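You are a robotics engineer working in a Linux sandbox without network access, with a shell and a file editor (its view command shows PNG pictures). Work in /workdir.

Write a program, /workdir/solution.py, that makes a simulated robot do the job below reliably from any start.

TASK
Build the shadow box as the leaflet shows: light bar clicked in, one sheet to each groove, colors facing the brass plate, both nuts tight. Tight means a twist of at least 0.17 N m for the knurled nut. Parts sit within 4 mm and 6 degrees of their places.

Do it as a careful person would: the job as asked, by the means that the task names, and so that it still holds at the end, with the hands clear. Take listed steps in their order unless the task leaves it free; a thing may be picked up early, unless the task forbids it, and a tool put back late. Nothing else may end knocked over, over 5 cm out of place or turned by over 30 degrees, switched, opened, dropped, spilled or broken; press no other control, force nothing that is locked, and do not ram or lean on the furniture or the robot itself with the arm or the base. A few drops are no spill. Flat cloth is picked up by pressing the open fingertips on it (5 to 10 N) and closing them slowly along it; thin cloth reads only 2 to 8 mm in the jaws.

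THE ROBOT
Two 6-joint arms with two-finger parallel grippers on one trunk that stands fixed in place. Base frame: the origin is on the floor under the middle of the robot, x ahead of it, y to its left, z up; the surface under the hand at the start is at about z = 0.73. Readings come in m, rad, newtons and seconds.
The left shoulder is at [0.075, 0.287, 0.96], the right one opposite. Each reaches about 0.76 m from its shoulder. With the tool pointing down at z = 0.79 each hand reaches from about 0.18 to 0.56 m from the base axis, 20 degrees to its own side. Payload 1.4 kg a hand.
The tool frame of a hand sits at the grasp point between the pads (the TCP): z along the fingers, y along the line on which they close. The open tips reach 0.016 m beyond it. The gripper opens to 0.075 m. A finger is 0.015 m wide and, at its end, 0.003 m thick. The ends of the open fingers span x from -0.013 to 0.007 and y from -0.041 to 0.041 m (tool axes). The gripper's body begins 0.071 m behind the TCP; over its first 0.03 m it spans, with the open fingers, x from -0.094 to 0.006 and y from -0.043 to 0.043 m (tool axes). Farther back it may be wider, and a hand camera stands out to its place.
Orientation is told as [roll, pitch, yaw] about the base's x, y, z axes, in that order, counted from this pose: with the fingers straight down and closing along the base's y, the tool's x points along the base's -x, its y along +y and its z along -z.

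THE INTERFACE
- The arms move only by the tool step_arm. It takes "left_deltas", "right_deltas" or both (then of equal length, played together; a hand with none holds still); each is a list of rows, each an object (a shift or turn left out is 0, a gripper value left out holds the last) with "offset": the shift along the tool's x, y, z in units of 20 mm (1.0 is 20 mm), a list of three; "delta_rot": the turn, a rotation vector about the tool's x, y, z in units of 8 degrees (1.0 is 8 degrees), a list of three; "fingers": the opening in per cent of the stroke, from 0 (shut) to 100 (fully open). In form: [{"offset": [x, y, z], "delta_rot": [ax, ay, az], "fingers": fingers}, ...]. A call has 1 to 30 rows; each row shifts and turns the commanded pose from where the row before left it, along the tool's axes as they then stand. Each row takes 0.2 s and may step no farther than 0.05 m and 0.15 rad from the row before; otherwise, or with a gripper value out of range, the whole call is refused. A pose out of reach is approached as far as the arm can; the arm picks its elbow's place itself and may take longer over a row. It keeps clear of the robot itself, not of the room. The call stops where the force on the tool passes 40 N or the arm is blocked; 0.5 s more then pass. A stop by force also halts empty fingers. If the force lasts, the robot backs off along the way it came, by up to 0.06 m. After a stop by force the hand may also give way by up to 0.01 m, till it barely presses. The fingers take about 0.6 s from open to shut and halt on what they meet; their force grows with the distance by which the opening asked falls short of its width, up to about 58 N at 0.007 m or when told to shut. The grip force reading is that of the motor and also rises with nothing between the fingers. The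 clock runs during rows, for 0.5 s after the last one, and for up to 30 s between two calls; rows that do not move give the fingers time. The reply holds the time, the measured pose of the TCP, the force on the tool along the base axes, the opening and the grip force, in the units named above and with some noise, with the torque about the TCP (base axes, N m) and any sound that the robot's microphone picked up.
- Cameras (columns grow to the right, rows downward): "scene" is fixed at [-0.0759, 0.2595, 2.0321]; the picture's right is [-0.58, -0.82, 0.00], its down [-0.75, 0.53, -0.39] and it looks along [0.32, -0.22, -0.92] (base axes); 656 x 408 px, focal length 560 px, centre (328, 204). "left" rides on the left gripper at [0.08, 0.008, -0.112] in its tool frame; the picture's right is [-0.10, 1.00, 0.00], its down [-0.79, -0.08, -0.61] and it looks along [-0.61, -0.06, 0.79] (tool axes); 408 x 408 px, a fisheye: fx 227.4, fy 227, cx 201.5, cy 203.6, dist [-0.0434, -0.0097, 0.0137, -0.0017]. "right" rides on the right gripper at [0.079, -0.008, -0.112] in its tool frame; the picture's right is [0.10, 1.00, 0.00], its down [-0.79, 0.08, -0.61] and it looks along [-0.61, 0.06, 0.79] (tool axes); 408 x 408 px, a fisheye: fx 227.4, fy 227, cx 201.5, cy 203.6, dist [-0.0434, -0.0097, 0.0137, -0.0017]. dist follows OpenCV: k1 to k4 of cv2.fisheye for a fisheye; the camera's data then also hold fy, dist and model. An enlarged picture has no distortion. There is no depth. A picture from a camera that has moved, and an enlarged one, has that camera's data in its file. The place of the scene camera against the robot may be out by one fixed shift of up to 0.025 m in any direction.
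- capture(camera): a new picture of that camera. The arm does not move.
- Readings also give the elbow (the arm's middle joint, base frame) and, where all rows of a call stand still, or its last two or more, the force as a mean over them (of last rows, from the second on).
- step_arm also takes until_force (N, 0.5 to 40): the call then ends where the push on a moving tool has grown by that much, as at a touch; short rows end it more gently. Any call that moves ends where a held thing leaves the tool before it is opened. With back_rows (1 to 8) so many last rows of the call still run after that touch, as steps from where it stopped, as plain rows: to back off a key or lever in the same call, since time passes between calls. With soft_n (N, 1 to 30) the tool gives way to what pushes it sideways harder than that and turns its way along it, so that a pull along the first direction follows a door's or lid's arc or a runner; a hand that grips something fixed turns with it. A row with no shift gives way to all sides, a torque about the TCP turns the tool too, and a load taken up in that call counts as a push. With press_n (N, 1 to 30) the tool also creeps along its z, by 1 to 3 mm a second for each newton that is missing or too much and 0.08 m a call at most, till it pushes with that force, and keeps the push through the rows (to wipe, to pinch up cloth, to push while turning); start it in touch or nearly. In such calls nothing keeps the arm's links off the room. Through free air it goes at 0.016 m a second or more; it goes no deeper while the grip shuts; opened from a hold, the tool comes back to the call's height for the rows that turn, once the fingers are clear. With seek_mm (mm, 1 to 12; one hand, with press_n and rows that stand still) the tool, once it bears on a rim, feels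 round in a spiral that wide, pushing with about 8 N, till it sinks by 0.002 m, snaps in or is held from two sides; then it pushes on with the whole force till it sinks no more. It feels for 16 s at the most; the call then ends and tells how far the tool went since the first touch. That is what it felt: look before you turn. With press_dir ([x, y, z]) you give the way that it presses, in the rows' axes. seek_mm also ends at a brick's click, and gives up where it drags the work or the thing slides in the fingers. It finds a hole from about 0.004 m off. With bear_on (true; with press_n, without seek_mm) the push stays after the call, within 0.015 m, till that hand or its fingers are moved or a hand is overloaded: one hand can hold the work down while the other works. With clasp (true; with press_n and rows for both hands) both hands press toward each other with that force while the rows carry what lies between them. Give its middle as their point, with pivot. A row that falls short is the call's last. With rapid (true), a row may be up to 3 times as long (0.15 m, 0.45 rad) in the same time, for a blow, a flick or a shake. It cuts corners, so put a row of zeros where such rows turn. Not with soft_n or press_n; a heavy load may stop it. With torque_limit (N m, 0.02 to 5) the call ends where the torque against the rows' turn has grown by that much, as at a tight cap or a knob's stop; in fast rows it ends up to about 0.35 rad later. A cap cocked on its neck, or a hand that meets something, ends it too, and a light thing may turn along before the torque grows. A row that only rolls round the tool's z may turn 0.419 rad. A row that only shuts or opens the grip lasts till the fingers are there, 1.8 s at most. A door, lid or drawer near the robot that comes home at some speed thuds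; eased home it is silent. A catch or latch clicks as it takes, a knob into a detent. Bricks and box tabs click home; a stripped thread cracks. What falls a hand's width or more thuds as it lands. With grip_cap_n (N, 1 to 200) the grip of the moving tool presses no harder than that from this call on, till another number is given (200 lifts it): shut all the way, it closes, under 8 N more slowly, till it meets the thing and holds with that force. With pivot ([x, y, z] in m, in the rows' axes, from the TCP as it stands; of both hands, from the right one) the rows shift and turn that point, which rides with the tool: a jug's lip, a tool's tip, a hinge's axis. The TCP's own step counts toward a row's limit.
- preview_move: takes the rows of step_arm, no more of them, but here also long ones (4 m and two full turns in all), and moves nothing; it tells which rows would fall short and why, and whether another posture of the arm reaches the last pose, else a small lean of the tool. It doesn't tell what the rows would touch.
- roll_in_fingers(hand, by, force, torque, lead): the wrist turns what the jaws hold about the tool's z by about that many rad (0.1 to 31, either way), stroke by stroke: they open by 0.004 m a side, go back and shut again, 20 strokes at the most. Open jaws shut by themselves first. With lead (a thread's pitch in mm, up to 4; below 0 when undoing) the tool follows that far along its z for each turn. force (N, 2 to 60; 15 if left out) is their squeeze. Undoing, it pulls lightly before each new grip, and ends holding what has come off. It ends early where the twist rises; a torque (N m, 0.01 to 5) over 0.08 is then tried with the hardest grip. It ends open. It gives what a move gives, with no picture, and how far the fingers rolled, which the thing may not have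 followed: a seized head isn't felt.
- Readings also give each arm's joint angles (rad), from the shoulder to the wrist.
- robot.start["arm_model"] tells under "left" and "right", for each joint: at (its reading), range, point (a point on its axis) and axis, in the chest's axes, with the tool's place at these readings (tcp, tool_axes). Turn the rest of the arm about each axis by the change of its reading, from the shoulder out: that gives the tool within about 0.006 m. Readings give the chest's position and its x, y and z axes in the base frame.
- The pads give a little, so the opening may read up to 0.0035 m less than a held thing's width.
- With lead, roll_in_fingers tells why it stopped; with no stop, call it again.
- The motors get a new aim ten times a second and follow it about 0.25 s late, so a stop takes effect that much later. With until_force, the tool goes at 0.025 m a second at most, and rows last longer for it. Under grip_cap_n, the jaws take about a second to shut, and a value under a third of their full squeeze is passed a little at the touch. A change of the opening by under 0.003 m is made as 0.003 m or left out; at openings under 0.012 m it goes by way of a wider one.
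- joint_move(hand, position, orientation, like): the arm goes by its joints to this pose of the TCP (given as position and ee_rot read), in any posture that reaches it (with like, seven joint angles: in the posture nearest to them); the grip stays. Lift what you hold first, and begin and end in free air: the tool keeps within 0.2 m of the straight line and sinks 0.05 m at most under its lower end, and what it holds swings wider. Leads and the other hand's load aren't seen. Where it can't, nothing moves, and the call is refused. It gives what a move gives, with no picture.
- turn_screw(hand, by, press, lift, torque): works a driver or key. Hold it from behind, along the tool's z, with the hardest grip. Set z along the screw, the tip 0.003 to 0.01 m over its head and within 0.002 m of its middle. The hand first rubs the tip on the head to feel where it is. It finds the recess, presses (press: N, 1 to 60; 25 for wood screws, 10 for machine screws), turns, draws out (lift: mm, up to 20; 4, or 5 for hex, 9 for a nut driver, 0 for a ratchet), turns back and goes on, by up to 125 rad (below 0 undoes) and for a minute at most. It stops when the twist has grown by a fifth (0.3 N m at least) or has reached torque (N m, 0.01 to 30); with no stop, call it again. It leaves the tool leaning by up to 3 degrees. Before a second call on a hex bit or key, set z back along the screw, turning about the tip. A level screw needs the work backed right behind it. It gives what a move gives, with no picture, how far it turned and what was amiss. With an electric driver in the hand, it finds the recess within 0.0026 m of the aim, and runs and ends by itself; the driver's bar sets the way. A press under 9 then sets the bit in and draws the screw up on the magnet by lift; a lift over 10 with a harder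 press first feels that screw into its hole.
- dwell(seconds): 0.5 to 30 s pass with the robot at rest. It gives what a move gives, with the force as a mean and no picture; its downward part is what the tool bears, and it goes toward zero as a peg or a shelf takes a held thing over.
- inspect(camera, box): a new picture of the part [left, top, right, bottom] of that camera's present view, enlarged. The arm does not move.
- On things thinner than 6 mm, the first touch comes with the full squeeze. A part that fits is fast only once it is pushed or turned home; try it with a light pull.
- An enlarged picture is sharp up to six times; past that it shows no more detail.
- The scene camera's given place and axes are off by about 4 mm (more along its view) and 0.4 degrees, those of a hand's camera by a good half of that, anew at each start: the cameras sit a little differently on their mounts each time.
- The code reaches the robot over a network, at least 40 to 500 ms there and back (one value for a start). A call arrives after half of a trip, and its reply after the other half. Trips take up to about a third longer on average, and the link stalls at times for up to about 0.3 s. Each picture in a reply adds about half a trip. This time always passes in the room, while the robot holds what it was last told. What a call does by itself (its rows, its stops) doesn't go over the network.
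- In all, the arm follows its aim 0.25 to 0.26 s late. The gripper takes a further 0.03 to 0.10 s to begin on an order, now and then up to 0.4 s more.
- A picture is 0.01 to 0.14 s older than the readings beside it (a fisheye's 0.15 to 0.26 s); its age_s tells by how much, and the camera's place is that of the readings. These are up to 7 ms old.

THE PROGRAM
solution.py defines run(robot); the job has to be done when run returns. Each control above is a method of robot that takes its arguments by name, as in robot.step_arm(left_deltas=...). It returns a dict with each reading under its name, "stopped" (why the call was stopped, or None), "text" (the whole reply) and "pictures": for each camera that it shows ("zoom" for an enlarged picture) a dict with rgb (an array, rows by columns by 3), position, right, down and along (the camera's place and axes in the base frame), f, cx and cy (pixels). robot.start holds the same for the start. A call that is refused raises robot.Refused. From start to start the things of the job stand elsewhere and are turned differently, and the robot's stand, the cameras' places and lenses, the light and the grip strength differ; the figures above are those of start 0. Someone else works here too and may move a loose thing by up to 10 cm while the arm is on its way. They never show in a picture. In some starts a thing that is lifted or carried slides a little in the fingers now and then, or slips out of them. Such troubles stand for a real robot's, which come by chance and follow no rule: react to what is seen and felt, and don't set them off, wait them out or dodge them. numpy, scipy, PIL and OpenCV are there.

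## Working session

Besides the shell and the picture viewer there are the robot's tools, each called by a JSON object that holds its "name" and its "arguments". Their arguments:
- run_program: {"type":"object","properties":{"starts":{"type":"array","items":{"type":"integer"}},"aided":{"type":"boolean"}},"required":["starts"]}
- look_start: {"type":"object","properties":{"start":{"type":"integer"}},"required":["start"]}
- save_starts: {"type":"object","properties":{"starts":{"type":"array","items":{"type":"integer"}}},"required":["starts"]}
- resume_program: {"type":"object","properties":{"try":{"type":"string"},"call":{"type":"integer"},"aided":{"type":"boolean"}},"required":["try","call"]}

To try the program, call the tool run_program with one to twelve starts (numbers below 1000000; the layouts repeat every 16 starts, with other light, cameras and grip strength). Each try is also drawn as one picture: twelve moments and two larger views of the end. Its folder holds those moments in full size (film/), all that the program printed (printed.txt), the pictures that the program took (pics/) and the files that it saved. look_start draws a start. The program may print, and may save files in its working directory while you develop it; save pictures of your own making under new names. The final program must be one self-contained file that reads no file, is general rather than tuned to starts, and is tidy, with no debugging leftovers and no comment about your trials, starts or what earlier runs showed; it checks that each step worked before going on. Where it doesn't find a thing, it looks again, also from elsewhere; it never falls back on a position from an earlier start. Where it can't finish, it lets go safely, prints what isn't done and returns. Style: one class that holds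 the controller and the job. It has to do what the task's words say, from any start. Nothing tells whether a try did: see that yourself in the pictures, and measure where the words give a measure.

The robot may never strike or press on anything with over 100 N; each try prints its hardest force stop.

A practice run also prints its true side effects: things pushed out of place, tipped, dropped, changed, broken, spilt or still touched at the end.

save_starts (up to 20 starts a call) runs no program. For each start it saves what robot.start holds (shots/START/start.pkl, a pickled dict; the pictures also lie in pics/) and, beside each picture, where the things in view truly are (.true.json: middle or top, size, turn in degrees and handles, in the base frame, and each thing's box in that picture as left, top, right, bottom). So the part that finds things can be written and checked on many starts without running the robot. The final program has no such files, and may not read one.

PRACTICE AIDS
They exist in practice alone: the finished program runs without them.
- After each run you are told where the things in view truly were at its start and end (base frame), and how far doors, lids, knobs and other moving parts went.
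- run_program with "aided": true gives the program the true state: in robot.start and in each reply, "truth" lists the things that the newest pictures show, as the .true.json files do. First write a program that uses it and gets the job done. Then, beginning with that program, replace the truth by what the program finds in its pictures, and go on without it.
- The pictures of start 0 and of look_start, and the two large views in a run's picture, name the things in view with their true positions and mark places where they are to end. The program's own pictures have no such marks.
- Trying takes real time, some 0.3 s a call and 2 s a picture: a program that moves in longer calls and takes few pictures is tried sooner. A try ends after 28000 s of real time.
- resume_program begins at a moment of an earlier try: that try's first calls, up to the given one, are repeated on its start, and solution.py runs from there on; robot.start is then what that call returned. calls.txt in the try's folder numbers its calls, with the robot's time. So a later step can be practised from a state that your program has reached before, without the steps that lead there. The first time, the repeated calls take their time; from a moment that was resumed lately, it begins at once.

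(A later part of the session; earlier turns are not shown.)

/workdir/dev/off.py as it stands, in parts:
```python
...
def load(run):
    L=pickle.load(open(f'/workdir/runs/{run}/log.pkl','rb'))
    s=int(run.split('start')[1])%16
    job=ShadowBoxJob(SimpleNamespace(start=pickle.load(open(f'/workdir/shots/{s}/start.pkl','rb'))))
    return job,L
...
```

```bash
cd /workdir; cat dev/build.sh dev/devjob.py dev/dbg.py dev/off.py; for f in dev/e10.py dev/e11.py dev/e12.py dev/e13.py tmp/mv.py tmp/w.py; do echo "## $f"; cat $f; done; ls runs tmp
```

```text
#!/bin/bash
# usage: dev/build.sh experiment.py [run call] -> solution.py
cd /workdir; cat src/[a-y]_*.py dev/dbg.py dev/devjob.py "$1" > solution.py
if [ -n "$2" ]; then python3 -c "
import base64,zlib,glob
f=glob.glob('runs/$2*/ck_$3.pkl')[0]
print('CK=%r'%base64.b64encode(zlib.compress(open(f,'rb').read())).decode())" >> solution.py; fi
python3 -m py_compile solution.py && echo built

import pickle, time, traceback, base64, zlib, re
LOG = open('log.txt', 'w')
def say(*a): print(*a, file=LOG, flush=True)
class Counted:
    def __init__(self, robot, n=0): self.r = robot; self.n = n; self.start = robot.start; self.Refused = robot.Refused; self.t = 0; self.truth = {}
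    def __getattr__(self, name):
        f = getattr(self.r, name)
        def call(**k):
            self.n += 1
            r = f(**k); self.t = r.get('t', self.t)
            extra = [l for l in r['text'].split('\n') if l.strip() and not re.match(r'(t:|left_|right_|chest|left joints|right joints|picture|camera)', l)]
            if name not in ('inspect', 'capture') and extra: say('   #%d %s: %s' % (self.n, name, ' | '.join(extra)[:600]))
            if r.get('truth'): self.truth = r['truth']
            return r
        return call
def form_of(n):
    return dict(plinth=PLINTH, side=SIDE, nut=NUT, lid=LID, bar=BAR, paper=PAPER_TRAY, wood=WOOD_TRAY, scene=None).get(re.match('[a-z]+', n.replace('left ', '').replace('right ', '')).group(), SHEET)
class Dev(ShadowBoxJob):
    def __init__(self, robot, ck=None):
        self.records = []; self.tag = ''; self.moves = []
        if ck is None: super().__init__(Counted(robot)); return
        d = pickle.loads(zlib.decompress(base64.b64decode(ck)))
        self.robot = Counted(robot, d.pop('calls')); self.__dict__.update(d)
        for n, p in self.parts.items(): p.form = form_of(n)
        self.note(robot.start) if 'left_position' in robot.start else None
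    def check(self, tag):
        d = {k: v for k, v in self.__dict__.items() if k not in ('robot', 'records', 'moves', 'parts', 'reply', 'lenses')}
        d['parts'] = {n: SimpleNamespace(**{**vars(p), 'form': None}) for n, p in self.parts.items()}
        d['lenses'] = {n: dict(l, rgb=np.zeros(l['rgb'].shape[:2], bool)) for n, l in self.lenses.items()}
        d['calls'] = self.robot.n; self.tag = d['tag'] = tag
        pickle.dump(d, open('ck_%d.pkl' % self.robot.n, 'wb')); say('== %s: checkpoint %d t=%.0f' % (tag, self.robot.n, self.robot.t))
    def develop(self, hand, picture):
        self.records.append(dict(cam=hand, pic=dict(picture), tag=self.tag, r={k: v for k, v in self.reply.items() if k not in ('pictures', 'text', 'truth')},
            state=self.snapshot(), truth=self.robot.truth, call=self.robot.n))
        return dict(super().develop(hand, picture), number=len(self.records) - 1)
    def see(self, picture, *names, least=.4):
        h = picture['hand']; before = {n: inverse(self.where(h)) @ self.where(n) for n in names}
        pre = self.snapshot(); f = self.match(picture, names)
        if f.quality >= least: self.adopt(f)
        self.records[picture['number']].setdefault('fits', []).append(dict(names=names, pre=pre, q=f.quality, px=f.marks.pixels if f.count else None, hits=f.marks.hits if f.count else None))
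        say(' see[%d] %s q%.2f n%d s%.1f%s' % (picture['number'], h, f.quality, f.count, f.surprise, '' if f.quality >= least else ' FAIL'),
            '; '.join('%s %s' % (n, show(inverse(before[n]) @ inverse(self.where(h)) @ self.where(n))) for n in names))
        return f.quality >= least
    def grip(self, hand, gap, **k):
        g = super().grip(hand, gap, **k); say(' grip %s %.1f -> %.1f (%.0f N)' % (hand, gap / MM, g / MM, self.reply[hand + '_grip_force'])); return g
    def play(self, hand, path, *a, **k):
        try: super().play(hand, path, *a, **k)
        finally:
            arm = self.arms[hand]
            self.moves.append(dict(hand=hand, call=self.robot.n, aim=solve(hand, arm.aim), q=arm.joints, wish=arm.wish, way=arm.way, lag=arm.lag.copy(), f=arm.force, m=self.reply[hand + '_torque'], tag=self.tag))
            say(' move#%d %s rows %d at %s lag %s F %s' % (self.robot.n, hand, len(path), np.round(self.where(hand)[:3, 3], 3), np.round(self.err(hand, self.true_tool(hand, arm.wish)[0]), 1), arm.force))
    def snapshot(self):
        return dict(mount={h: a.mount for h, a in self.arms.items()}, cov=self.covariance.copy(), errors={h: a.errors.copy() for h, a in self.arms.items()},
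            parts={n: (p.index, p.pose.copy(), p.parent) for n, p in self.parts.items()})
    def save(self): pickle.dump(self.records, open('log.pkl', 'wb')); pickle.dump(self.moves, open('moves.pkl', 'wb'))
    def err(self, hand, pose):
        a = self.where(hand); return np.r_[(a[:3, 3] - pose[:3, 3]) / MM, twist_of(a @ inverse(pose))[3:] / DEG]
    def seed(self):
        for h in HANDS: self.grip(h, .03)
        self.robot.capture(camera='scene'); T = {(t['name'], tuple(t['centre'])): t for t in self.robot.start['truth'] + self.robot.truth}
        seed_truth(self, list(T.values()))
        for h in HANDS: self.park(h); self.sight_fingers(h)
        self.tag = 'scene'; self.photo('scene'); self.photo('scene', np.array([[x, y, .74] for x in (.12, .7) for y in (-.55, .5)]))
        for n in ('plinth', 'paper tray', 'wood tray'): self.photo('scene', self.outline(n), 12)
        self.tag = 'survey'
        for h, n in (('left', 'paper tray'), ('right', 'wood tray')):
            p = self.where(n)[:3, 3]; self.travel(h, P([min(p[0] - .03, .38), p[1], 1.0], -60 * HANDS[h], 0))
            self.see(self.photo(h), n, 'plinth', *(['side0', 'side1'] if h == 'left' else ['lid']), least=.3); self.look(h, n, least=.3)
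def P(p, yaw=0, tilt=0, lean=0): return frame(p, pointing(yaw * DEG, tilt * DEG, lean * DEG))
def ball(p, r): return np.array(p) + np.array(list(product((-r, r), repeat=3))) * .6
CK = None
def run(robot):
    j = Dev(robot, CK)
    try: body(j)
    except Exception: traceback.print_exc(file=LOG); print(traceback.format_exc()[-400:])
    j.save(); say('end t=%.0f' % j.robot.t)

np.set_printoptions(precision=2, suppress=True, linewidth=200)
def overlay(job, picture, fit=None, names=None, sc=2):
    im = cv2.resize(picture['rgb'][..., ::-1], None, fx=sc, fy=sc, interpolation=cv2.INTER_CUBIC)
    if fit is not None and hasattr(fit, 'marks'): m = fit.marks; hits = m.hits
    else:
        m = job.marks_on(picture, names); job.lay(picture, m); hits = np.ones(len(m.own))
    for p, h in zip(m.pixels, hits):
        cv2.circle(im, (int(p[0]*sc*16-8), int(p[1]*sc*16-8)), 7*sc, (0, 255, 0) if h > .4 else (0, 0, 255), -1, cv2.LINE_AA, 4)
    return im
def sheet(ims, name, n=4):
    ims = list(ims); ims += [ims[0]*0]*(-len(ims) % n)
    cv2.imwrite(name, np.vstack([np.hstack(ims[i:i+n]) for i in range(0, len(ims), n)]))
def show(pose): 
    t = twist_of(pose); return '%s %s' % (np.round(t[:3]/MM, 1), np.round(t[3:]/DEG, 2))
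def seed_truth(job, truth):
    T = {}
    for t in truth: T.setdefault(t['name'], []).append(t)
    P = lambda t: spot(*t['centre'][:2], t['foot_top_z'][0], t['yaw']*DEG)
    job.put('plinth', P(T['shadow box plinth'][0]), spread(.5, .5, yaw=.4), form=PLINTH)
    job.put('paper tray', P(T['paper-cut tray'][0]), spread(1, 1, yaw=.4), form=PAPER_TRAY)
    job.put('wood tray', P(T['woodwork tray'][0]), spread(1, 1, yaw=.4), form=WOOD_TRAY)
    for k, t in enumerate(sorted(T['grooved side'], key=lambda t: t['centre'][0])): job.put('side%d' % k, P(t), spread(1, 1, .2, .2, .5, .5), form=SIDE)
    for k, t in enumerate(T['knurled nut']): job.put('nut%d' % k, P(t), spread(1, 1, .2), form=NUT)
    job.put('lid', P(T['shadow box lid'][0]), spread(1, 1, .2, yaw=.5), form=LID)
    job.put('bar', P(T['light bar'][0]), spread(1, 1, .2, yaw=.5), form=BAR)
    for n, t in T.items():
        if t[0]['size'][1] == .002: job.put(n.split()[0], P(t[0]), spread(1, 2, .3, 2, .1, .5), form=SHEET)
import pickle,json,time,glob,sys
exec(''.join(open(f).read() for f in sorted(glob.glob('/workdir/src/[a-y]_*.py'))+['/workdir/dev/dbg.py']))
def forms(n):
    if n=="scene": return None
    if n=='plinth': return PLINTH
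    if n.startswith('side'): return SIDE
    if n.startswith('nut'): return NUT
    if n=='lid': return LID
    if n=='bar': return BAR
    if n=='paper tray': return PAPER_TRAY
    if n=='wood tray': return WOOD_TRAY
    return SHEET
def load(run):
    L=pickle.load(open(f'/workdir/runs/{run}/log.pkl','rb'))
    s=int(run.split('start')[1])%16
    job=ShadowBoxJob(SimpleNamespace(start=pickle.load(open(f'/workdir/shots/{s}/start.pkl','rb'))))
    return job,L
def restore(job,l):
    job.note(l['r']);s=l['state'];job.covariance=s['cov'].copy()
    for h,a in job.arms.items():
        a.errors=s['errors'][h].copy()
    h=l['cam'];job.arms[h].mount=s['mount'][h] if 'mount' in s else job.arms[h].mount
    job.parts={n:SimpleNamespace(index=i,pose=p.copy(),parent=par,form=forms(n)) for n,(i,p,par) in s['parts'].items()}
    return job.develop(h,l['pic'])
def rectify(job,pic,pose,u,v,ur,vr,o=(0,0,0),ppm=5,grid=10,g=.7):
    U,V=np.meshgrid(np.arange(ur[0],ur[1],1/ppm),np.arange(vr[0],vr[1],1/ppm))
    pts=(np.array(o)+U[...,None]*u+V[...,None]*v)*MM
    px=project(pic,carry(inverse(job.camera(pic['hand'])[0])@pose,pts))
    im=cv2.remap(pic['rgb'][...,::-1],(px[...,0]-.5).astype(np.float32),(px[...,1]-.5).astype(np.float32),cv2.INTER_CUBIC)
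    im=(255*(im/255.)**g).astype(np.uint8);ov=im.copy()
    for a in np.arange(np.ceil(ur[0]/grid)*grid,ur[1],grid):
        x=int((a-ur[0])*ppm);cv2.line(ov,(x,0),(x,9999),(0,255,255));cv2.putText(im,'%g'%a,(x+1,10),0,.35,(0,0,255));cv2.putText(ov,'%g'%a,(x+1,10),0,.35,(0,0,255))
    for a in np.arange(np.ceil(vr[0]/grid)*grid,vr[1],grid):
        y=int((a-vr[0])*ppm);cv2.line(ov,(0,y),(9999,y),(0,255,255));cv2.putText(im,'%g'%a,(0,y-1),0,.35,(0,0,255));cv2.putText(ov,'%g'%a,(0,y-1),0,.35,(0,0,255))
    return cv2.addWeighted(im,.7,ov,.3,0)
def hcat(ims):
    H=max(i.shape[0] for i in ims);return np.hstack([np.pad(i,((0,H-i.shape[0]),(0,4),(0,0))) for i in ims])
def vcat(ims):
    W=max(i.shape[1] for i in ims);return np.vstack([np.pad(i,((0,4),(0,W-i.shape[1]),(0,0))) for i in ims])
def fit_dims(items, keys, rounds=4, least=.4, extra=spread(1,1,1,.5,.5,.5)):
    """items: (job, record, name). Every picture has its own pose."""
    for it in range(rounds):
        H=np.eye(len(keys))*1e-3;g=np.zeros(len(keys));qs=[];ims=[]
        for job,l,name in items:
            p=restore(job,l);job.loosen(name,extra)
            f=job.match(p,[name]);qs.append(f.quality)
            ims.append(overlay(job,p,f if f.count else None,[name],sc=1))
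            if f.quality<least: continue
            job.set_state(f.start,f.change);m=f.marks;job.lay(p,m)
            r=((m.targets-m.pixels)*m.normals).sum(1);px=m.pixels.copy();nr=m.normals.copy()
            E0=job.parts[name].form.edges;J=[]
            T=inverse(job.camera(p['hand'])[0])@job.where(name)
            for k in keys:
                D[k]+=.02;E1=forms(name).edges;D[k]-=.02
                from scipy.spatial import cKDTree
                V1=E1[:,:6].reshape(-1,3);V=V1[cKDTree(V1).query(E0[:,:6].reshape(-1,3))[1]].reshape(-1,6)[m.edge]
                own=V[:,:3]+m.share[:,None]*(V[:,3:]-V[:,:3])
                J.append(((project(p,carry(T,own))-px)*nr).sum(1)/.02)
            J=np.array(J).T;val,vec=np.linalg.eigh(job.covariance);root=vec*np.sqrt(val.clip(0))
            A=m.slopes@root;noise=np.hypot(.35,.12*MM*m.scales);w=m.strength/(1+(r/noise/1.5)**2/2)**2/noise**2/6
            Hx=np.eye(len(root))*.2+A.T@(A*w[:,None]);K=(J*w[:,None]).T@A@np.linalg.inv(Hx)
            H+=J.T@(J*w[:,None])-K@A.T@(J*w[:,None]);g+=J.T@(w*r)-K@A.T@(w*r)
        d=np.linalg.solve(H,g).clip(-1.5,1.5)*1.3;sd=np.sqrt(np.diag(np.linalg.inv(H)))
        for k,v in zip(keys,d): D[k]+=v
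        print(np.round(np.mean(qs),3),' '.join('%s=%.2f(%.2f)'%(k,D[k],s) for k,s in zip(keys,sd)))
    return ims
def plot(series,lim,marks=(),W=1500,H=170,grid=10):
    im=np.full((H,W,3),255,np.uint8);n=len(series[0]);fx=lambda i:int(20+i*(W-30)/n);fy=lambda v:int(np.clip(H/2-v/lim*H/2,-5,H+5))
    for v in np.arange(-(lim//grid)*grid,lim,grid): cv2.line(im,(0,fy(v)),(W,fy(v)),(0,0,0) if v==0 else (210,210,210));cv2.putText(im,'%g'%v,(0,fy(v)),0,.3,(0,0,0))
    for i in marks: cv2.line(im,(fx(i),0),(fx(i),H),(0,160,0))
    for s,c in zip(series,[(200,0,0),(0,0,255),(0,160,0),(160,0,160)]):
        for i,v in enumerate(s): cv2.circle(im,(fx(i),fy(v)),2,c,-1)
    im[-2:]=0;return im
## dev/e10.py
def body(j):
    h='right'; R=[]
    def rec(tag):
        a=j.arms[h]; R.append(dict(tag=tag,aim=solve(h,a.aim),aimT=a.aim,q=a.joints,qr=j.reply[h+'_joint angles'],f=a.force,m=j.reply[h+'_torque'],t=j.reply['t']))
    def raw(q,n):
        a=j.arms[h];q0=solve(h,a.aim);rows=[]
        for k in range(n): rows+=j.rows_to(h,chain(h,q0+(q-q0)*(k+1)/n)[2])
        j.note(j.robot.step_arm(right_deltas=rows))
    j.robot.capture(camera='scene'); seed_truth(j, list({(t['name'], tuple(t['centre'])): t for t in j.robot.start['truth'] + j.robot.truth}.values()))
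    rec('start'); j.note(j.robot.step_arm(right_deltas=[{}])); rec('still')
    j.grip(h,.01);j.park('left')
    rng=np.random.default_rng(0)
    poses=[P([.33,-.05,.95],20,0),P([.45,-.3,.92],90,20),P([.25,-.4,1.0],-20,0),P([.3,-.1,.99],90,25),P([.4,-.45,.88],-60,0),P([.33,-.05,.95],20,0)]
    for p in poses:
        q=solve(h,p); d=np.sign(q-j.arms[h].joints)
        j.swing(h,q-d*.08); rec('swing')
        for k in range(2): j.note(j.robot.dwell(seconds=.7)); rec('dwell')
        for k in range(8): raw(solve(h,j.arms[h].aim)+d*.008,1); rec('step')
        for k in range(6): raw(solve(h,j.arms[h].aim)-d*.010,1); rec('back')
    p=poses[-1]; a=j.arms[h]
    j.note(j.robot.joint_move(hand=h,position=list(p[:3,3]),orientation=list(Rotation.from_matrix(p[:3,:3]@DOWN).as_euler('xyz'))));a.aim=p; rec('jm')
    j.note(j.robot.step_arm(right_deltas=[{}])); rec('still')
    for k in range(5): raw(solve(h,j.arms[h].aim)+d*.010,1); rec('step')
    for k in range(5): raw(solve(h,j.arms[h].aim)-d*.010,1); rec('back')
    pickle.dump(R,open('servo.pkl','wb'))
## dev/e11.py
def body(j):
    h='right'; R=[]; rng=np.random.default_rng(0)
    base=lifted(j.where(h),.06); j.glide(h,base)
    prof={'a':[1/3,2/3,1],'b':[.2,.5,.72,.87,.95,.99,1],'c':list(np.linspace(0,1,11)[1:]),'d':[1/3,2/3,1,1,1,1]}
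    for k in range(10):
        for m,sh in prof.items():
            for dz in(.022,0):
                a=j.where(h);b=spot(*rng.normal(size=2)*.002,dz)@base
                j.play(h,[j.joints_for(h,between(a,b,s)) for s in sh]);arm=j.arms[h]
                R.append((m,dz,j.err(h,b),solve(h,arm.aim)-arm.joints,arm.way))
    pickle.dump(R,open('servo.pkl','wb'))
## dev/e12.py
def rel(j,name,goal): say('REL',name,show(inverse(j.where('plinth')@goal)@j.where(name)))
def body(j):
    h='right';G=spot(0,.035,.0215)
    grasps=[(abs(t)*.02+abs(x)*.002,pinch((x,0,7),y*DEG,t*DEG)) for x in(-20,0,20) for y in(0,180) for t in(0,10,20)]
    g,c=j.choose_grasp(h,'bar',grasps,.016,[j.where('plinth')@G]);say(show(g),c)
    j.pick_up(h,'bar',g,.0086,.016);j.look(h,'bar');say(show(j.parts['bar'].pose))
    j.travel(h,j.hold_at(h,'bar',j.where('plinth')@lifted(G,.025)))
    for z in(.012,.008):
        j.loosen('plinth',spread(.5,.5,yaw=.2))
        j.look(h,'bar','plinth');rel(j,'bar',G)
        j.glide(h,j.hold_at(h,'bar',j.where('plinth')@lifted(G,z)))
    j.look(h,'bar','plinth',about=j.outline('bar'));rel(j,'bar',G)
    j.check('barin')
    T=j.hold_at(h,'bar',j.where('plinth')@lifted(G,-.002))
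    j.glide(h,T,pace=.002,free=False);rel(j,'bar',G);j.loosen('bar',spread(.5,.2,.5,.3,.5,.2));j.look(h,'bar','plinth',about=j.outline('bar'));rel(j,'bar',G)
    for F in(5,10,15,20):
        j.play(h,[j.arms[h].wish],free=False,push=(0,0,-F));rel(j,'bar',G)
        say('lag',(solve(h,j.arms[h].aim)-j.arms[h].joints)*1e3,screws(h,j.arms[h].joints)[2])
    j.loosen('bar',spread(.5,.2,.5,.3,.5,.2));j.look(h,'bar','plinth',about=j.outline('bar'));rel(j,'bar',G)
    j.relax(h);j.grip(h,.014);j.glide(h,lifted(j.where(h),.04));j.photo(h,j.outline('plinth'))
## dev/e13.py
def rel(j,name,goal): return show(inverse(j.where('plinth')@goal)@j.where(name))
def body(j):
    h='right';G=spot(0,.035,.023)
    for dx,dy,dw in[(0,1,0),(0,-1,0),(1.5,0,0),(-1.5,0,0),(0,0,1),(0,0,-1),(0,2,0),(1,-1.5,.7),(-1.5,1,-.7),(2.5,0,0)]:
        O=spot(dx*MM,dy*MM,0,dw*DEG)
        T=lambda z,E=np.eye(4):j.hold_at(h,'bar',j.where('plinth')@G@O@E@spot(z=z))
        j.glide(h,T(.009));j.loosen('plinth',spread(.5,.5,yaw=.2));j.look(h,'bar','plinth',about=ball(j.where('bar')[:3,3],.11));j.glide(h,T(.006));a=rel(j,'bar',G)
        j.glide(h,T(-.002),pace=.002,free=False);b=rel(j,'bar',G)
        path=[]
        for k in range(1,25):
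            r=3.5*MM*min(k/16,(24-k)/4,1);an=k*2*np.pi/6
            path.append(j.joints_for(h,T(-.002,spot(r*np.cos(an),r*np.sin(an),0,r/.003*DEG*np.sin(k*2*np.pi/9)))))
        j.play(h,path,free=False)
        say('TRY',(dx,dy,dw),'above',a,'down',b,'stir',rel(j,'bar',G))
        j.glide(h,lifted(j.where(h),.008),pace=.004,free=False)
## tmp/mv.py
import pickle,sys,numpy as np,glob
np.set_printoptions(precision=1,suppress=True,linewidth=200,formatter={'float':'{:5.1f}'.format})
M=pickle.load(open(glob.glob(f'runs/{sys.argv[1]}*/moves.pkl')[0],'rb'))
for m in M:
    if len(sys.argv)>2 and not int(sys.argv[2])<=m['call']<=int(sys.argv[3]): continue
    print(m['call'],m['hand'][0],'way',m['way'],'aim-q',(m['aim']-m['q'])*1e3,'q-wish',(m['q']-m['wish'])*1e3,'fr',m['lag'][:6],'off',m['lag'][6:12]*1e3,'g',m['lag'][12:14]*100,'w',m['lag'][14:])
## tmp/w.py
import pickle,sys,cv2,numpy as np,glob
# w.py run sel ncols scale gamma : pictures with the fitted marks
L=pickle.load(open(glob.glob(f'runs/{sys.argv[1]}*/log.pkl')[0],'rb'))
sel=[]
for w in sys.argv[2].split(','):
    if w[0].isdigit() or w[0]=='-':
        a=w.split(':');sel+=[i%len(L) for i in range(int(a[0]),int(a[-1])+1)]
    else: sel+=[i for i,l in enumerate(L) if l['tag']==w]
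n=int(sys.argv[3]);sc=float(sys.argv[4]);g=float(sys.argv[5]) if len(sys.argv)>5 else .8
ims=[];S=int(408*sc)
for i in sel:
    im=L[i]['pic']['rgb'][...,::-1];k=S/max(im.shape[:2])
    im=cv2.resize((255*(im/255.)**g).astype(np.uint8),None,fx=k,fy=k,interpolation=cv2.INTER_CUBIC)
    for f in L[i].get('fits',[])[-1:] if len(sys.argv)<7 else []:
        if f['px'] is not None:
            for p,h in zip(f['px'],f['hits']): cv2.circle(im,(int(p[0]*k*16-8),int(p[1]*k*16-8)),12,(0,255,0) if h>.4 else (0,0,255),-1,cv2.LINE_AA,4)
    im=np.pad(im,((0,S-im.shape[0]),(0,S-im.shape[1]),(0,0)));cv2.putText(im,f"{i} {L[i]['cam']} {L[i]['tag']}",(4,16),0,.5,(255,0,255),1);ims.append(im)
ims+=[ims[0]*0]*(-len(ims)%n)
cv2.imwrite('tmp/m.png',np.vstack([np.hstack(ims[i:i+n]) for i in range(0,len(ims),n)]))
runs:
002_start14
003_start14
004_start14
005_start14
006_start14
007_start14
008_start14
009_start14
010_start14
011_start0
011_start1
011_start2
011_start3
011_start4
011_start5
011_start6
011_start7
012_start14
013_start14
014_start14
015_start14
016_start14
017_start14

tmp:
f1.py
f2.py
feas.py
feas2.py
fing.py
fing2.py
h.py
k.py
lf.py
m.png
m1.png
mont.py
mv.py
res1.pkl
s1.py
scenes0.png
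scenes1.png
sv.py
sv2.py
t1.py
tab.py
v.py
w.py
```

View /workdir/start0/pics/000_scene.png

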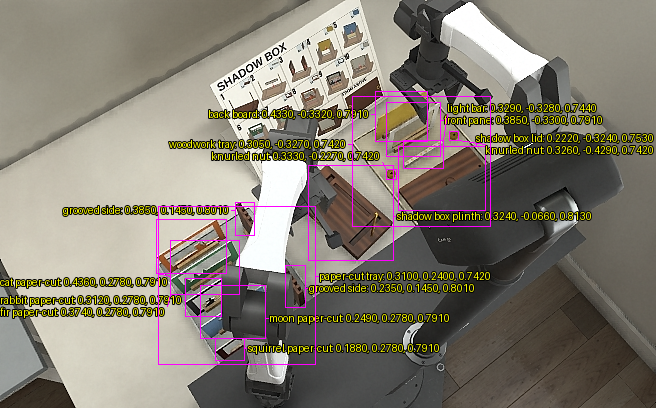

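```bash
cd /workdir; python3 tmp/mv.py 017 | head -40; grep -E "TRY" runs/017_start14/log.txt; cat shots/14/pics/*scene.true.json | python3 -c "
import json,sys
d=json.load(sys.stdin)
for t in (d if isinstance(d,list) else d['things']): print({k:v for k,v in t.items() if k not in ('box',)})" | cut -c1-260
```

```text
62 r way [ -0.0   1.0  -1.0   1.0  -0.2   1.0] aim-q [ -0.2  10.9 -19.4  11.1   2.8   6.4] q-wish [  0.6   3.1   6.0  -2.6   1.5   2.9] fr [  0.8   1.0   0.8   0.7   0.9   0.9] off [  1.0   0.4   1.0  -1.4  -3.6  -3.0] g [ -1.9  -2.5] w [  0.6]
64 r way [ -1.0   1.0  -1.0  -1.0  -0.8  -0.7] aim-q [ -1.9   6.3  -4.9  -3.7  -0.8   1.8] q-wish [ -1.2   6.7 -10.8   4.3   0.9  -2.6] fr [  0.8   1.0   0.8   0.6   0.9   0.9] off [  0.5   0.1   1.2  -1.1  -4.1  -2.6] g [ -1.9  -2.5] w [  0.6]
65 r way [ -0.9   1.0   1.0  -1.0  -0.8  -0.6] aim-q [ -3.1  19.1  15.4 -16.0  -0.9   2.3] q-wish [  0.9  -8.7 -11.7  15.0   1.2  -2.4] fr [  0.8   1.0   0.8   0.6   0.9   0.9] off [  0.5   0.1   1.2  -1.1  -4.1  -2.6] g [ -1.9  -2.5] w [  0.6]
66 r way [ -1.0   0.3  -1.0   0.2  -0.8  -0.2] aim-q [ -3.1  14.5 -11.5   2.4  -4.3   2.4] q-wish [  0.6 -16.7   0.0   1.5   4.7  -0.3] fr [  0.8   1.0   0.8   0.6   0.9   0.9] off [  0.5   0.1   1.2  -1.1  -4.1  -2.6] g [ -1.9  -2.5] w [  0.6]
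67 r way [ -0.8  -1.0  -1.0   1.0   1.0  -0.5] aim-q [ -2.4 -20.1  -8.3   4.1   4.9  -0.1] q-wish [  0.4  -5.3  -3.7   3.1   6.8   0.7] fr [  0.8   1.0   0.8   0.6   0.9   0.9] off [  0.5   0.1   1.2  -1.1  -4.1  -2.6] g [ -1.9  -2.5] w [  0.6]
68 r way [  0.4   1.0   1.0   1.0  -1.0   1.0] aim-q [  1.4   9.5   3.8   3.8  -4.5   6.5] q-wish [  0.5   1.0  -0.3   3.7   3.5   1.8] fr [  0.8   1.0   0.8   0.6   0.9   0.9] off [  0.5   0.3   1.0   0.7  -3.2  -2.3] g [ -2.2  -2.6] w [  0.6]
70 r way [  0.8   1.0   1.0  -1.0  -1.0  -0.0] aim-q [ -0.5  11.0   1.5  -5.5  -8.2  -0.9] q-wish [  3.2  -0.8   1.8   3.8   5.4   3.2] fr [  0.8   1.0   0.8   0.6   0.9   0.9] off [  0.6   0.7   0.8   2.6  -2.0  -2.3] g [ -2.3  -2.8] w [  0.6]
71 r way [  0.9   1.0   1.0  -1.0  -1.0   0.1] aim-q [  0.2  22.7   8.3 -23.4  -8.2   2.1] q-wish [  2.5 -12.0  -5.7  20.5   3.4   0.4] fr [  0.8   1.0   0.8   0.6   0.9   0.9] off [  0.6   0.7   0.8   2.6  -2.0  -2.3] g [ -2.3  -2.8] w [  0.6]
72 r way [ -1.0   0.3  -1.0   0.1  -0.9  -0.2] aim-q [ -1.8   3.1  -6.8  -3.0  -6.2   2.4] q-wish [ -1.5  -5.1  -4.7   4.7   1.7  -1.3] fr [  0.8   1.0   0.8   0.6   0.9   0.9] off [  0.6   0.7   0.8   2.6  -2.0  -2.3] g [ -2.3  -2.8] w [  0.6]
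73 r way [ -1.0  -1.0  -1.0   1.0  -0.1  -1.0] aim-q [ -0.9 -22.4  -3.8  -2.0  -0.1  -2.6] q-wish [ -2.4  -2.7  -8.1   7.3   0.9  -0.2] fr [  0.8   1.0   0.8   0.6   0.9   0.9] off [  0.6   0.7   0.8   2.6  -2.0  -2.3] g [ -2.3  -2.8] w [  0.6]
74 r way [ -1.0  -1.0   1.0  -1.0  -1.0  -1.0] aim-q [ -3.8 -18.4   0.8   3.0  -5.2   0.2] q-wish [  0.4  -6.5   1.7  -5.9   0.2  -3.2] fr [  0.8   1.0   0.8   0.6   0.9   0.8] off [  0.5   0.5   1.1   1.9  -1.4  -3.8] g [ -2.4  -2.8] w [  0.6]
76 r way [ -1.0   1.0   1.0  -1.0  -1.0  -0.6] aim-q [ -4.8  10.8  -7.3   4.5  -3.8   2.1] q-wish [  1.4  -0.3   9.2  -5.5  -1.3  -1.3] fr [  0.8   1.0   0.8   0.6   0.9   0.8] off [  0.7   0.4   1.4   1.2  -1.3  -4.0] g [ -2.4  -2.8] w [  0.6]
77 r way [ -0.9   1.0   1.0  -1.0  -1.0  -0.4] aim-q [ -4.3  26.2  -3.1 -12.9  -1.8   3.2] q-wish [  0.7 -15.7   4.0  13.6  -2.7  -1.9] fr [  0.8   1.0   0.8   0.6   0.9   0.8] off [  0.7   0.4   1.4   1.2  -1.3  -4.0] g [ -2.4  -2.8] w [  0.6]
78 r way [ -1.0   0.3  -1.0   0.2  -0.9  -0.2] aim-q [ -2.0   3.1  -7.9  -1.2   3.6   2.8] q-wish [ -2.0  -5.2  -5.5   6.5  -7.9  -0.5] fr [  0.8   1.0   0.8   0.6   0.9   0.8] off [  0.7   0.4   1.4   1.2  -1.3  -4.0] g [ -2.4  -2.8] w [  0.6]
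79 r way [ -1.0  -1.0  -1.0   1.0  -1.0  -0.6] aim-q [ -3.3 -20.5  -8.0   3.1  -2.8   2.0] q-wish [ -0.7  -4.6  -5.8   5.5  -1.9  -1.5] fr [  0.8   1.0   0.8   0.6   0.9   0.8] off [  0.7   0.4   1.4   1.2  -1.3  -4.0] g [ -2.4  -2.8] w [  0.6]
80 r way [  1.0   1.0  -1.0   1.0   1.0   1.0] aim-q [  1.2  16.8  -8.3   2.6   6.5  10.3] q-wish [  1.1  -6.2  -5.6   6.0   1.3  -2.3] fr [  0.8   1.1   0.7   0.6   0.9   0.8] off [  0.5   0.1   0.6   1.1  -0.7  -5.0] g [ -1.9  -2.5] w [  0.6]
82 r way [  1.0   1.0   1.0  -1.0   0.3   1.0] aim-q [  2.5  12.3   3.4  -3.5   1.1   5.3] q-wish [ -0.6   0.3  -1.1   2.2   1.8   3.5] fr [  0.8   1.1   0.7   0.6   0.9   0.8] off [  0.5   0.2   0.5   1.4  -0.9  -3.8] g [ -1.9  -2.5] w [  0.5]
83 r way [  1.0   1.0   1.0  -1.0   0.3   1.0] aim-q [  1.7  17.9   7.8 -16.1  -0.7   2.2] q-wish [  0.3  -5.3  -5.1  14.0   3.7   5.3] fr [  0.8   1.1   0.7   0.6   0.9   0.8] off [  0.5   0.2   0.5   1.4  -0.9  -3.8] g [ -1.9  -2.5] w [  0.5]
84 r way [ -1.0   0.3  -1.0   0.2   0.4  -0.2] aim-q [ -3.1   6.8 -10.7  -5.9  -3.4   1.8] q-wish [ -1.1  -7.0  -0.1   8.3   6.6   0.0] fr [  0.8   1.1   0.7   0.6   0.9   0.8] off [  0.5   0.2   0.5   1.4  -0.9  -3.8] g [ -1.9  -2.5] w [  0.5]
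85 r way [ -1.0  -1.0  -1.0   1.0   1.0  -0.3] aim-q [ -2.4 -20.1 -11.3   9.8   4.4   1.8] q-wish [ -1.8  -3.6   0.2  -4.2   2.6  -0.5] fr [  0.8   1.1   0.7   0.6   0.9   0.8] off [  0.5   0.2   0.5   1.4  -0.9  -3.8] g [ -1.9  -2.5] w [  0.5]
86 r way [ -0.4  -1.0   1.0   1.0  -1.0  -1.0] aim-q [ -3.3 -20.8   6.4   2.7  -9.0  -5.6] q-wish [  1.0  -2.8  -3.7   2.9   4.1   3.7] fr [  0.8   1.1   0.7   0.6   0.9   0.8] off [  0.5   0.1   0.5   2.5  -0.2  -3.1] g [ -2.0  -2.5] w [  0.5]
88 r way [ -1.0   1.0   1.0  -1.0  -1.0  -1.0] aim-q [ -3.7   9.4   2.6  -0.5  -2.6  -3.4] q-wish [ -1.1   2.5   1.4  -2.6  -3.7   0.0] fr [  0.8   1.0   0.7   0.6   0.9   0.8] off [  0.6   0.0   0.9   1.9  -1.1  -2.8] g [ -2.2  -2.6] w [  0.5]
89 r way [ -0.9   1.0   1.0  -1.0  -1.0  -0.9] aim-q [ -3.8  21.2   9.7 -21.3  -2.4  -2.6] q-wish [ -0.2 -10.4  -6.1  19.2  -2.5  -0.2] fr [  0.8   1.0   0.7   0.6   0.9   0.8] off [  0.6   0.0   0.9   1.9  -1.1  -2.8] g [ -2.2  -2.6] w [  0.5]
90 r way [ -1.0   0.3  -1.0   0.2  -0.9  -0.2] aim-q [ -1.5   5.8 -10.0   0.7  -1.3  -0.8] q-wish [ -2.9  -7.6   0.2   1.6  -3.4   1.5] fr [  0.8   1.0   0.7   0.6   0.9   0.8] off [  0.6   0.0   0.9   1.9  -1.1  -2.8] g [ -2.2  -2.6] w [  0.5]
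91 r way [ -1.0  -1.0  -1.0   1.0  -1.0   0.4] aim-q [ -4.9 -21.3  -8.0   2.3  -5.3   3.0] q-wish [  0.5  -4.0  -2.1   3.2   0.2   0.6] fr [  0.8   1.0   0.7   0.6   0.9   0.8] off [  0.6   0.0   0.9   1.9  -1.1  -2.8] g [ -2.2  -2.6] w [  0.5]
92 r way [ -0.6   1.0  -1.0   1.0   0.7   1.0] aim-q [ -1.9   4.0  -0.7  -3.5   8.1   9.0] q-wish [ -1.4   6.7  -9.4   9.0  -2.9  -2.4] fr [  0.8   1.0   0.7   0.6   0.9   0.9] off [  0.4  -0.0   0.9   3.1  -2.4  -3.3] g [ -2.4  -2.6] w [  0.5]
94 r way [ -0.4   1.0   1.0  -1.0   1.0  -1.0] aim-q [ -0.9   7.2   6.7  -7.2   9.8  -1.5] q-wish [ -1.4   1.2   0.4   2.3  -2.8  -1.3] fr [  0.8   1.0   0.7   0.6   0.9   0.9] off [  0.5   0.1   1.0   2.9  -3.6  -3.4] g [ -2.6  -2.7] w [  0.5]
95 r way [ -0.3   1.0   1.0  -1.0   1.0  -0.8] aim-q [ -1.2  21.1  12.0 -23.5   9.5  -1.4] q-wish [ -0.3 -13.1  -5.1  17.9  -1.1  -0.2] fr [  0.8   1.0   0.7   0.6   0.9   0.9] off [  0.5   0.1   1.0   2.9  -3.6  -3.4] g [ -2.6  -2.7] w [  0.5]
96 r way [ -1.0   0.3  -1.0   0.2   0.9  -0.2] aim-q [ -3.7   0.4  -2.2  -8.4   4.0   1.7] q-wish [ -0.2  -5.0  -4.1   7.0   4.0   0.1] fr [  0.8   1.0   0.7   0.6   0.9   0.9] off [  0.5   0.1   1.0   2.9  -3.6  -3.4] g [ -2.6  -2.7] w [  0.5]
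97 r way [ -1.0  -1.0  -1.0   1.0   1.0  -0.3] aim-q [ -3.7 -20.8  -5.5   2.8   7.1   3.1] q-wish [ -0.2  -7.0  -1.2  -0.9   1.3  -1.8] fr [  0.8   1.0   0.7   0.6   0.9   0.9] off [  0.5   0.1   1.0   2.9  -3.6  -3.4] g [ -2.6  -2.7] w [  0.5]
98 r way [ -1.0   1.0  -1.0   1.0  -1.0  -1.0] aim-q [ -6.2  11.3  -6.6   2.3  -6.9  -6.4] q-wish [  2.4  -3.2  -0.1  -0.5   2.7   4.0] fr [  0.8   1.0   0.7   0.6   0.9   0.9] off [  0.7  -0.1   0.7   3.0  -2.6  -3.1] g [ -2.5  -2.6] w [  0.5]
100 r way [ -1.0   1.0  -0.1  -1.0  -1.0   0.4] aim-q [ -4.4  11.5   1.0   0.8  -4.6   2.7] q-wish [ -0.4  -2.3  -1.5  -6.4  -0.5   0.9] fr [  0.8   1.0   0.7   0.6   0.9   0.9] off [  0.7  -0.1   0.9   2.1  -2.1  -3.0] g [ -2.5  -2.6] w [  0.5]
101 r way [ -0.9   1.0   1.0  -1.0  -1.0   0.6] aim-q [ -3.4  23.9   7.7 -15.9  -2.5   6.3] q-wish [ -0.9 -14.0  -3.0  12.5  -2.4  -1.8] fr [  0.8   1.0   0.7   0.6   0.9   0.9] off [  0.7  -0.1   0.9   2.1  -2.1  -3.0] g [ -2.5  -2.6] w [  0.5]
102 r way [ -1.0   0.3  -1.0   0.2  -0.9  -0.2] aim-q [ -6.2  14.2  -8.3  -3.8  -7.7  -0.3] q-wish [  1.5 -16.8   0.2   4.6   3.1   0.9] fr [  0.8   1.0   0.7   0.6   0.9   0.9] off [  0.7  -0.1   0.9   2.1  -2.1  -3.0] g [ -2.5  -2.6] w [  0.5]
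103 r way [ -0.4  -1.0  -1.0   1.0   0.6   0.1] aim-q [ -4.5 -22.4  -5.8   1.8   0.1   1.3] q-wish [  1.8  -3.8  -2.9   2.0   5.3   1.0] fr [  0.8   1.0   0.7   0.6   0.9   0.9] off [  0.7  -0.1   0.9   2.1  -2.1  -3.0] g [ -2.5  -2.6] w [  0.5]
104 r way [  0.6   0.8   1.0  -1.0  -1.0  -1.0] aim-q [ -0.0   6.2   4.9   0.1  -7.3  -5.6] q-wish [  0.6   0.4  -0.4  -3.5   2.4   1.9] fr [  0.8   1.0   0.7   0.5   0.9   0.9] off [  0.6  -0.3   1.0   2.0  -1.2  -2.7] g [ -2.5  -2.6] w [  0.5]
106 r way [  1.0   1.0   1.0  -1.0  -1.0  -0.5] aim-q [  3.2  11.9   0.4  -3.0  -3.3  -0.1] q-wish [ -1.9  -2.5   4.6   0.6  -2.4  -1.8] fr [  0.8   1.0   0.7   0.6   0.9   0.9] off [  0.7   0.1   0.9   1.8  -2.0  -2.6] g [ -2.6  -2.7] w [  0.5]
107 r way [  1.0   1.0   1.0  -1.0  -1.0  -0.4] aim-q [  3.4  23.7   4.8 -23.4  -2.9   0.7] q-wish [ -1.3 -13.3  -1.5  21.0  -1.9  -1.3] fr [  0.8   1.0   0.7   0.6   0.9   0.9] off [  0.7   0.1   0.9   1.8  -2.0  -2.6] g [ -2.6  -2.7] w [  0.5]
108 r way [ -1.0   0.3  -1.0   0.2  -0.9  -0.2] aim-q [ -3.0   3.6   1.1  -7.5  -5.5   1.5] q-wish [ -1.4  -5.8 -10.6   9.3   0.9  -1.0] fr [  0.8   1.0   0.7   0.6   0.9   0.9] off [  0.7   0.1   0.9   1.8  -2.0  -2.6] g [ -2.6  -2.7] w [  0.5]
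109 r way [ -1.0  -1.0  -1.0   1.0  -0.5  -0.8] aim-q [ -1.8 -25.0  -4.3   0.9  -1.0  -2.3] q-wish [ -2.7  -0.5  -5.6   3.9  -0.6  -0.6] fr [  0.8   1.0   0.7   0.6   0.9   0.9] off [  0.7   0.1   0.9   1.8  -2.0  -2.6] g [ -2.6  -2.7] w [  0.5]
TRY (0, 1, 0) above [-0.9  2.6  5.7] [ 0.03 -0.04  0.08] down [-2.1  2.5  3.9] [0.25 0.2  0.19] stir [-2.   3.4  4.5] [0.76 0.5  0.06]
TRY (0, -1, 0) above [ 1.  -2.3  6.1] [ 0.06 -0.42  0.  ] down [ 0.2 -1.7  4.1] [ 0.05 -0.24  0.12] stir [-0.8  0.7  1. ] [ 0.26  0.17 -0.01]
TRY (1.5, 0, 0) above [ 2.6 -1.9  4.2] [-0.18 -0.1   0.15] down [ 2.4 -1.8  3.4] [-0.19  0.02  0.15] stir [-0.2  0.4  1.1] [-0.2   0.48 -0.08]
TRY (-1.5, 0, 0) above [-1.   0.2  6.2] [ 0.03 -0.12 -0.23] down [-0.8 -0.1  1.3] [ 0.03 -0.29 -0.29] stir [0.  0.8 1. ] [ 0.25 -0.29 -0.06]
TRY (0, 0, 1) above [ 0.1 -0.4  4.7] [-0.21  0.09  0.94] down [ 0.1 -0.7  3.5] [-0.21 -0.03  0.99] stir [-0.5  1.   0.9] [0.06 0.39 0.76]
TRY (0, 0, -1) above [ 0.8 -0.6  5.5] [-0.27 -0.06 -1.  ] down [-0.1 -0.1  4.3] [-0.04  0.05 -1.01] stir [-0.1  1.1  0.9] [ 0.25 -0.05 -1.01]
TRY (0, 2, 0) above [-2.1  3.8  7.1] [ 0.35  0.47 -0.07] down [-0.7  2.4  4.1] [0.06 0.29 0.06] stir [-1.8  3.3  4.6] [0.58 0.41 0.04]
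TRY (1, -1.5, 0.7) above [ 2.3 -2.2  6.1] [-0.2  -0.02  0.7 ] down [ 2.7 -2.8  3.7] [-0.31 -0.2   0.7 ] stir [-0.9  0.9  2.5] [0.3  0.28 0.68]
TRY (-1.5, 1, -0.7) above [-2.5  1.3  5.7] [-0.   -0.07 -0.67] down [-4.8  3.   4.6] [ 0.38  0.45 -0.68] stir [-4.1  1.6  3.7] [ 0.21  0.51 -0.67]
TRY (2.5, 0, 0) above [3.2 0.5 5.5] [ 0.14 -0.12  0.26] down [2.5 0.2 3.8] [ 0.14 -0.    0.26] stir [1.  4.1 4.3] [ 0.95  0.25 -0.1 ]
{'name': 'shadow box plinth', 'centre': [0.379, -0.006, 0.813], 'size': [0.224, 0.124, 0.167], 'yaw': 175.0, 'tilt': 0, 'foot_top_z': [0.73, 0.897]}
{'name': 'grooved side', 'centre': [0.284, 0.189, 0.801], 'size': [0.014, 0.1, 0.132], 'yaw': -89.0, 'tilt': 0, 'foot_top_z': [0.735, 0.867]}
{'name': 'grooved side', 'centre': [0.434, 0.192, 0.801], 'size': [0.014, 0.1, 0.132], 'yaw': -89.0, 'tilt': 0, 'foot_top_z': [0.735, 0.867]}
{'name': 'rabbit paper-cut', 'centre': [0.359, 0.323, 0.791], 'size': [0.153, 0.002, 0.112], 'yaw': -89.0, 'tilt': 2, 'foot_top_z': [0.735, 0.847]}
{'name': 'cat paper-cut', 'centre': [0.483, 0.326, 0.791], 'size': [0.153, 0.002, 0.112], 'yaw': -89.0, 'tilt': 2, 'foot_top_z': [0.735, 0.847]}
{'name': 'squirrel paper-cut', 'centre': [0.235, 0.32, 0.791], 'size': [0.153, 0.002, 0.112], 'yaw': -89.0, 'tilt': 3, 'foot_top_z': [0.735, 0.847]}
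{'name': 'fir paper-cut', 'centre': [0.421, 0.324, 0.791], 'size': [0.153, 0.002, 0.112], 'yaw': -89.0, 'tilt': 2, 'foot_top_z': [0.735, 0.847]}
{'name': 'moon paper-cut', 'centre': [0.296, 0.322, 0.791], 'size': [0.153, 0.002, 0.112], 'yaw': -89.0, 'tilt': 1, 'foot_top_z': [0.735, 0.847]}
{'name': 'front pane', 'centre': [0.433, -0.289, 0.791], 'size': [0.153, 0.002, 0.112], 'yaw': -90.0, 'tilt': 1, 'foot_top_z': [0.735, 0.847]}
{'name': 'back board', 'centre': [0.483, -0.289, 0.791], 'size': [0.153, 0.002, 0.112], 'yaw': -90.0, 'tilt': 1, 'foot_top_z': [0.735, 0.847]}
{'name': 'shadow box lid', 'centre': [0.271, -0.289, 0.753], 'size': [0.224, 0.124, 0.036], 'yaw': -90.0, 'tilt': 0, 'foot_top_z': [0.735, 0.771]}
{'name': 'light bar', 'centre': [0.378, -0.289, 0.744], 'size': [0.12, 0.009, 0.019], 'yaw': -90.0, 'tilt': 0, 'foot_top_z': [0.735, 0.754]}
{'name': 'knurled nut', 'centre': [0.43, -0.178, 0.742], 'size': [0.023, 0.023, 0.014], 'yaw': 145.0, 'tilt': 0, 'foot_top_z': [0.735, 0.749]}
{'name': 'knurled nut', 'centre': [0.378, -0.39, 0.742], 'size': [0.023, 0.023, 0.014], 'yaw': 90.0, 'tilt': 0, 'foot_top_z': [0.735, 0.749]}
{'name': 'woodwork tray', 'centre': [0.354, -0.289, 0.742], 'size': [0.26, 0.32, 0.025], 'yaw': -90.0, 'tilt': 0, 'foot_top_z': [0.73, 0.755]}
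{'name': 'paper-cut tray', 'centre': [0.357, 0.285, 0.742], 'size': [0.26, 0.32, 0.025], 'yaw': -89.0, 'tilt': 0, 'foot_top_z': [0.73, 0.755]}
```

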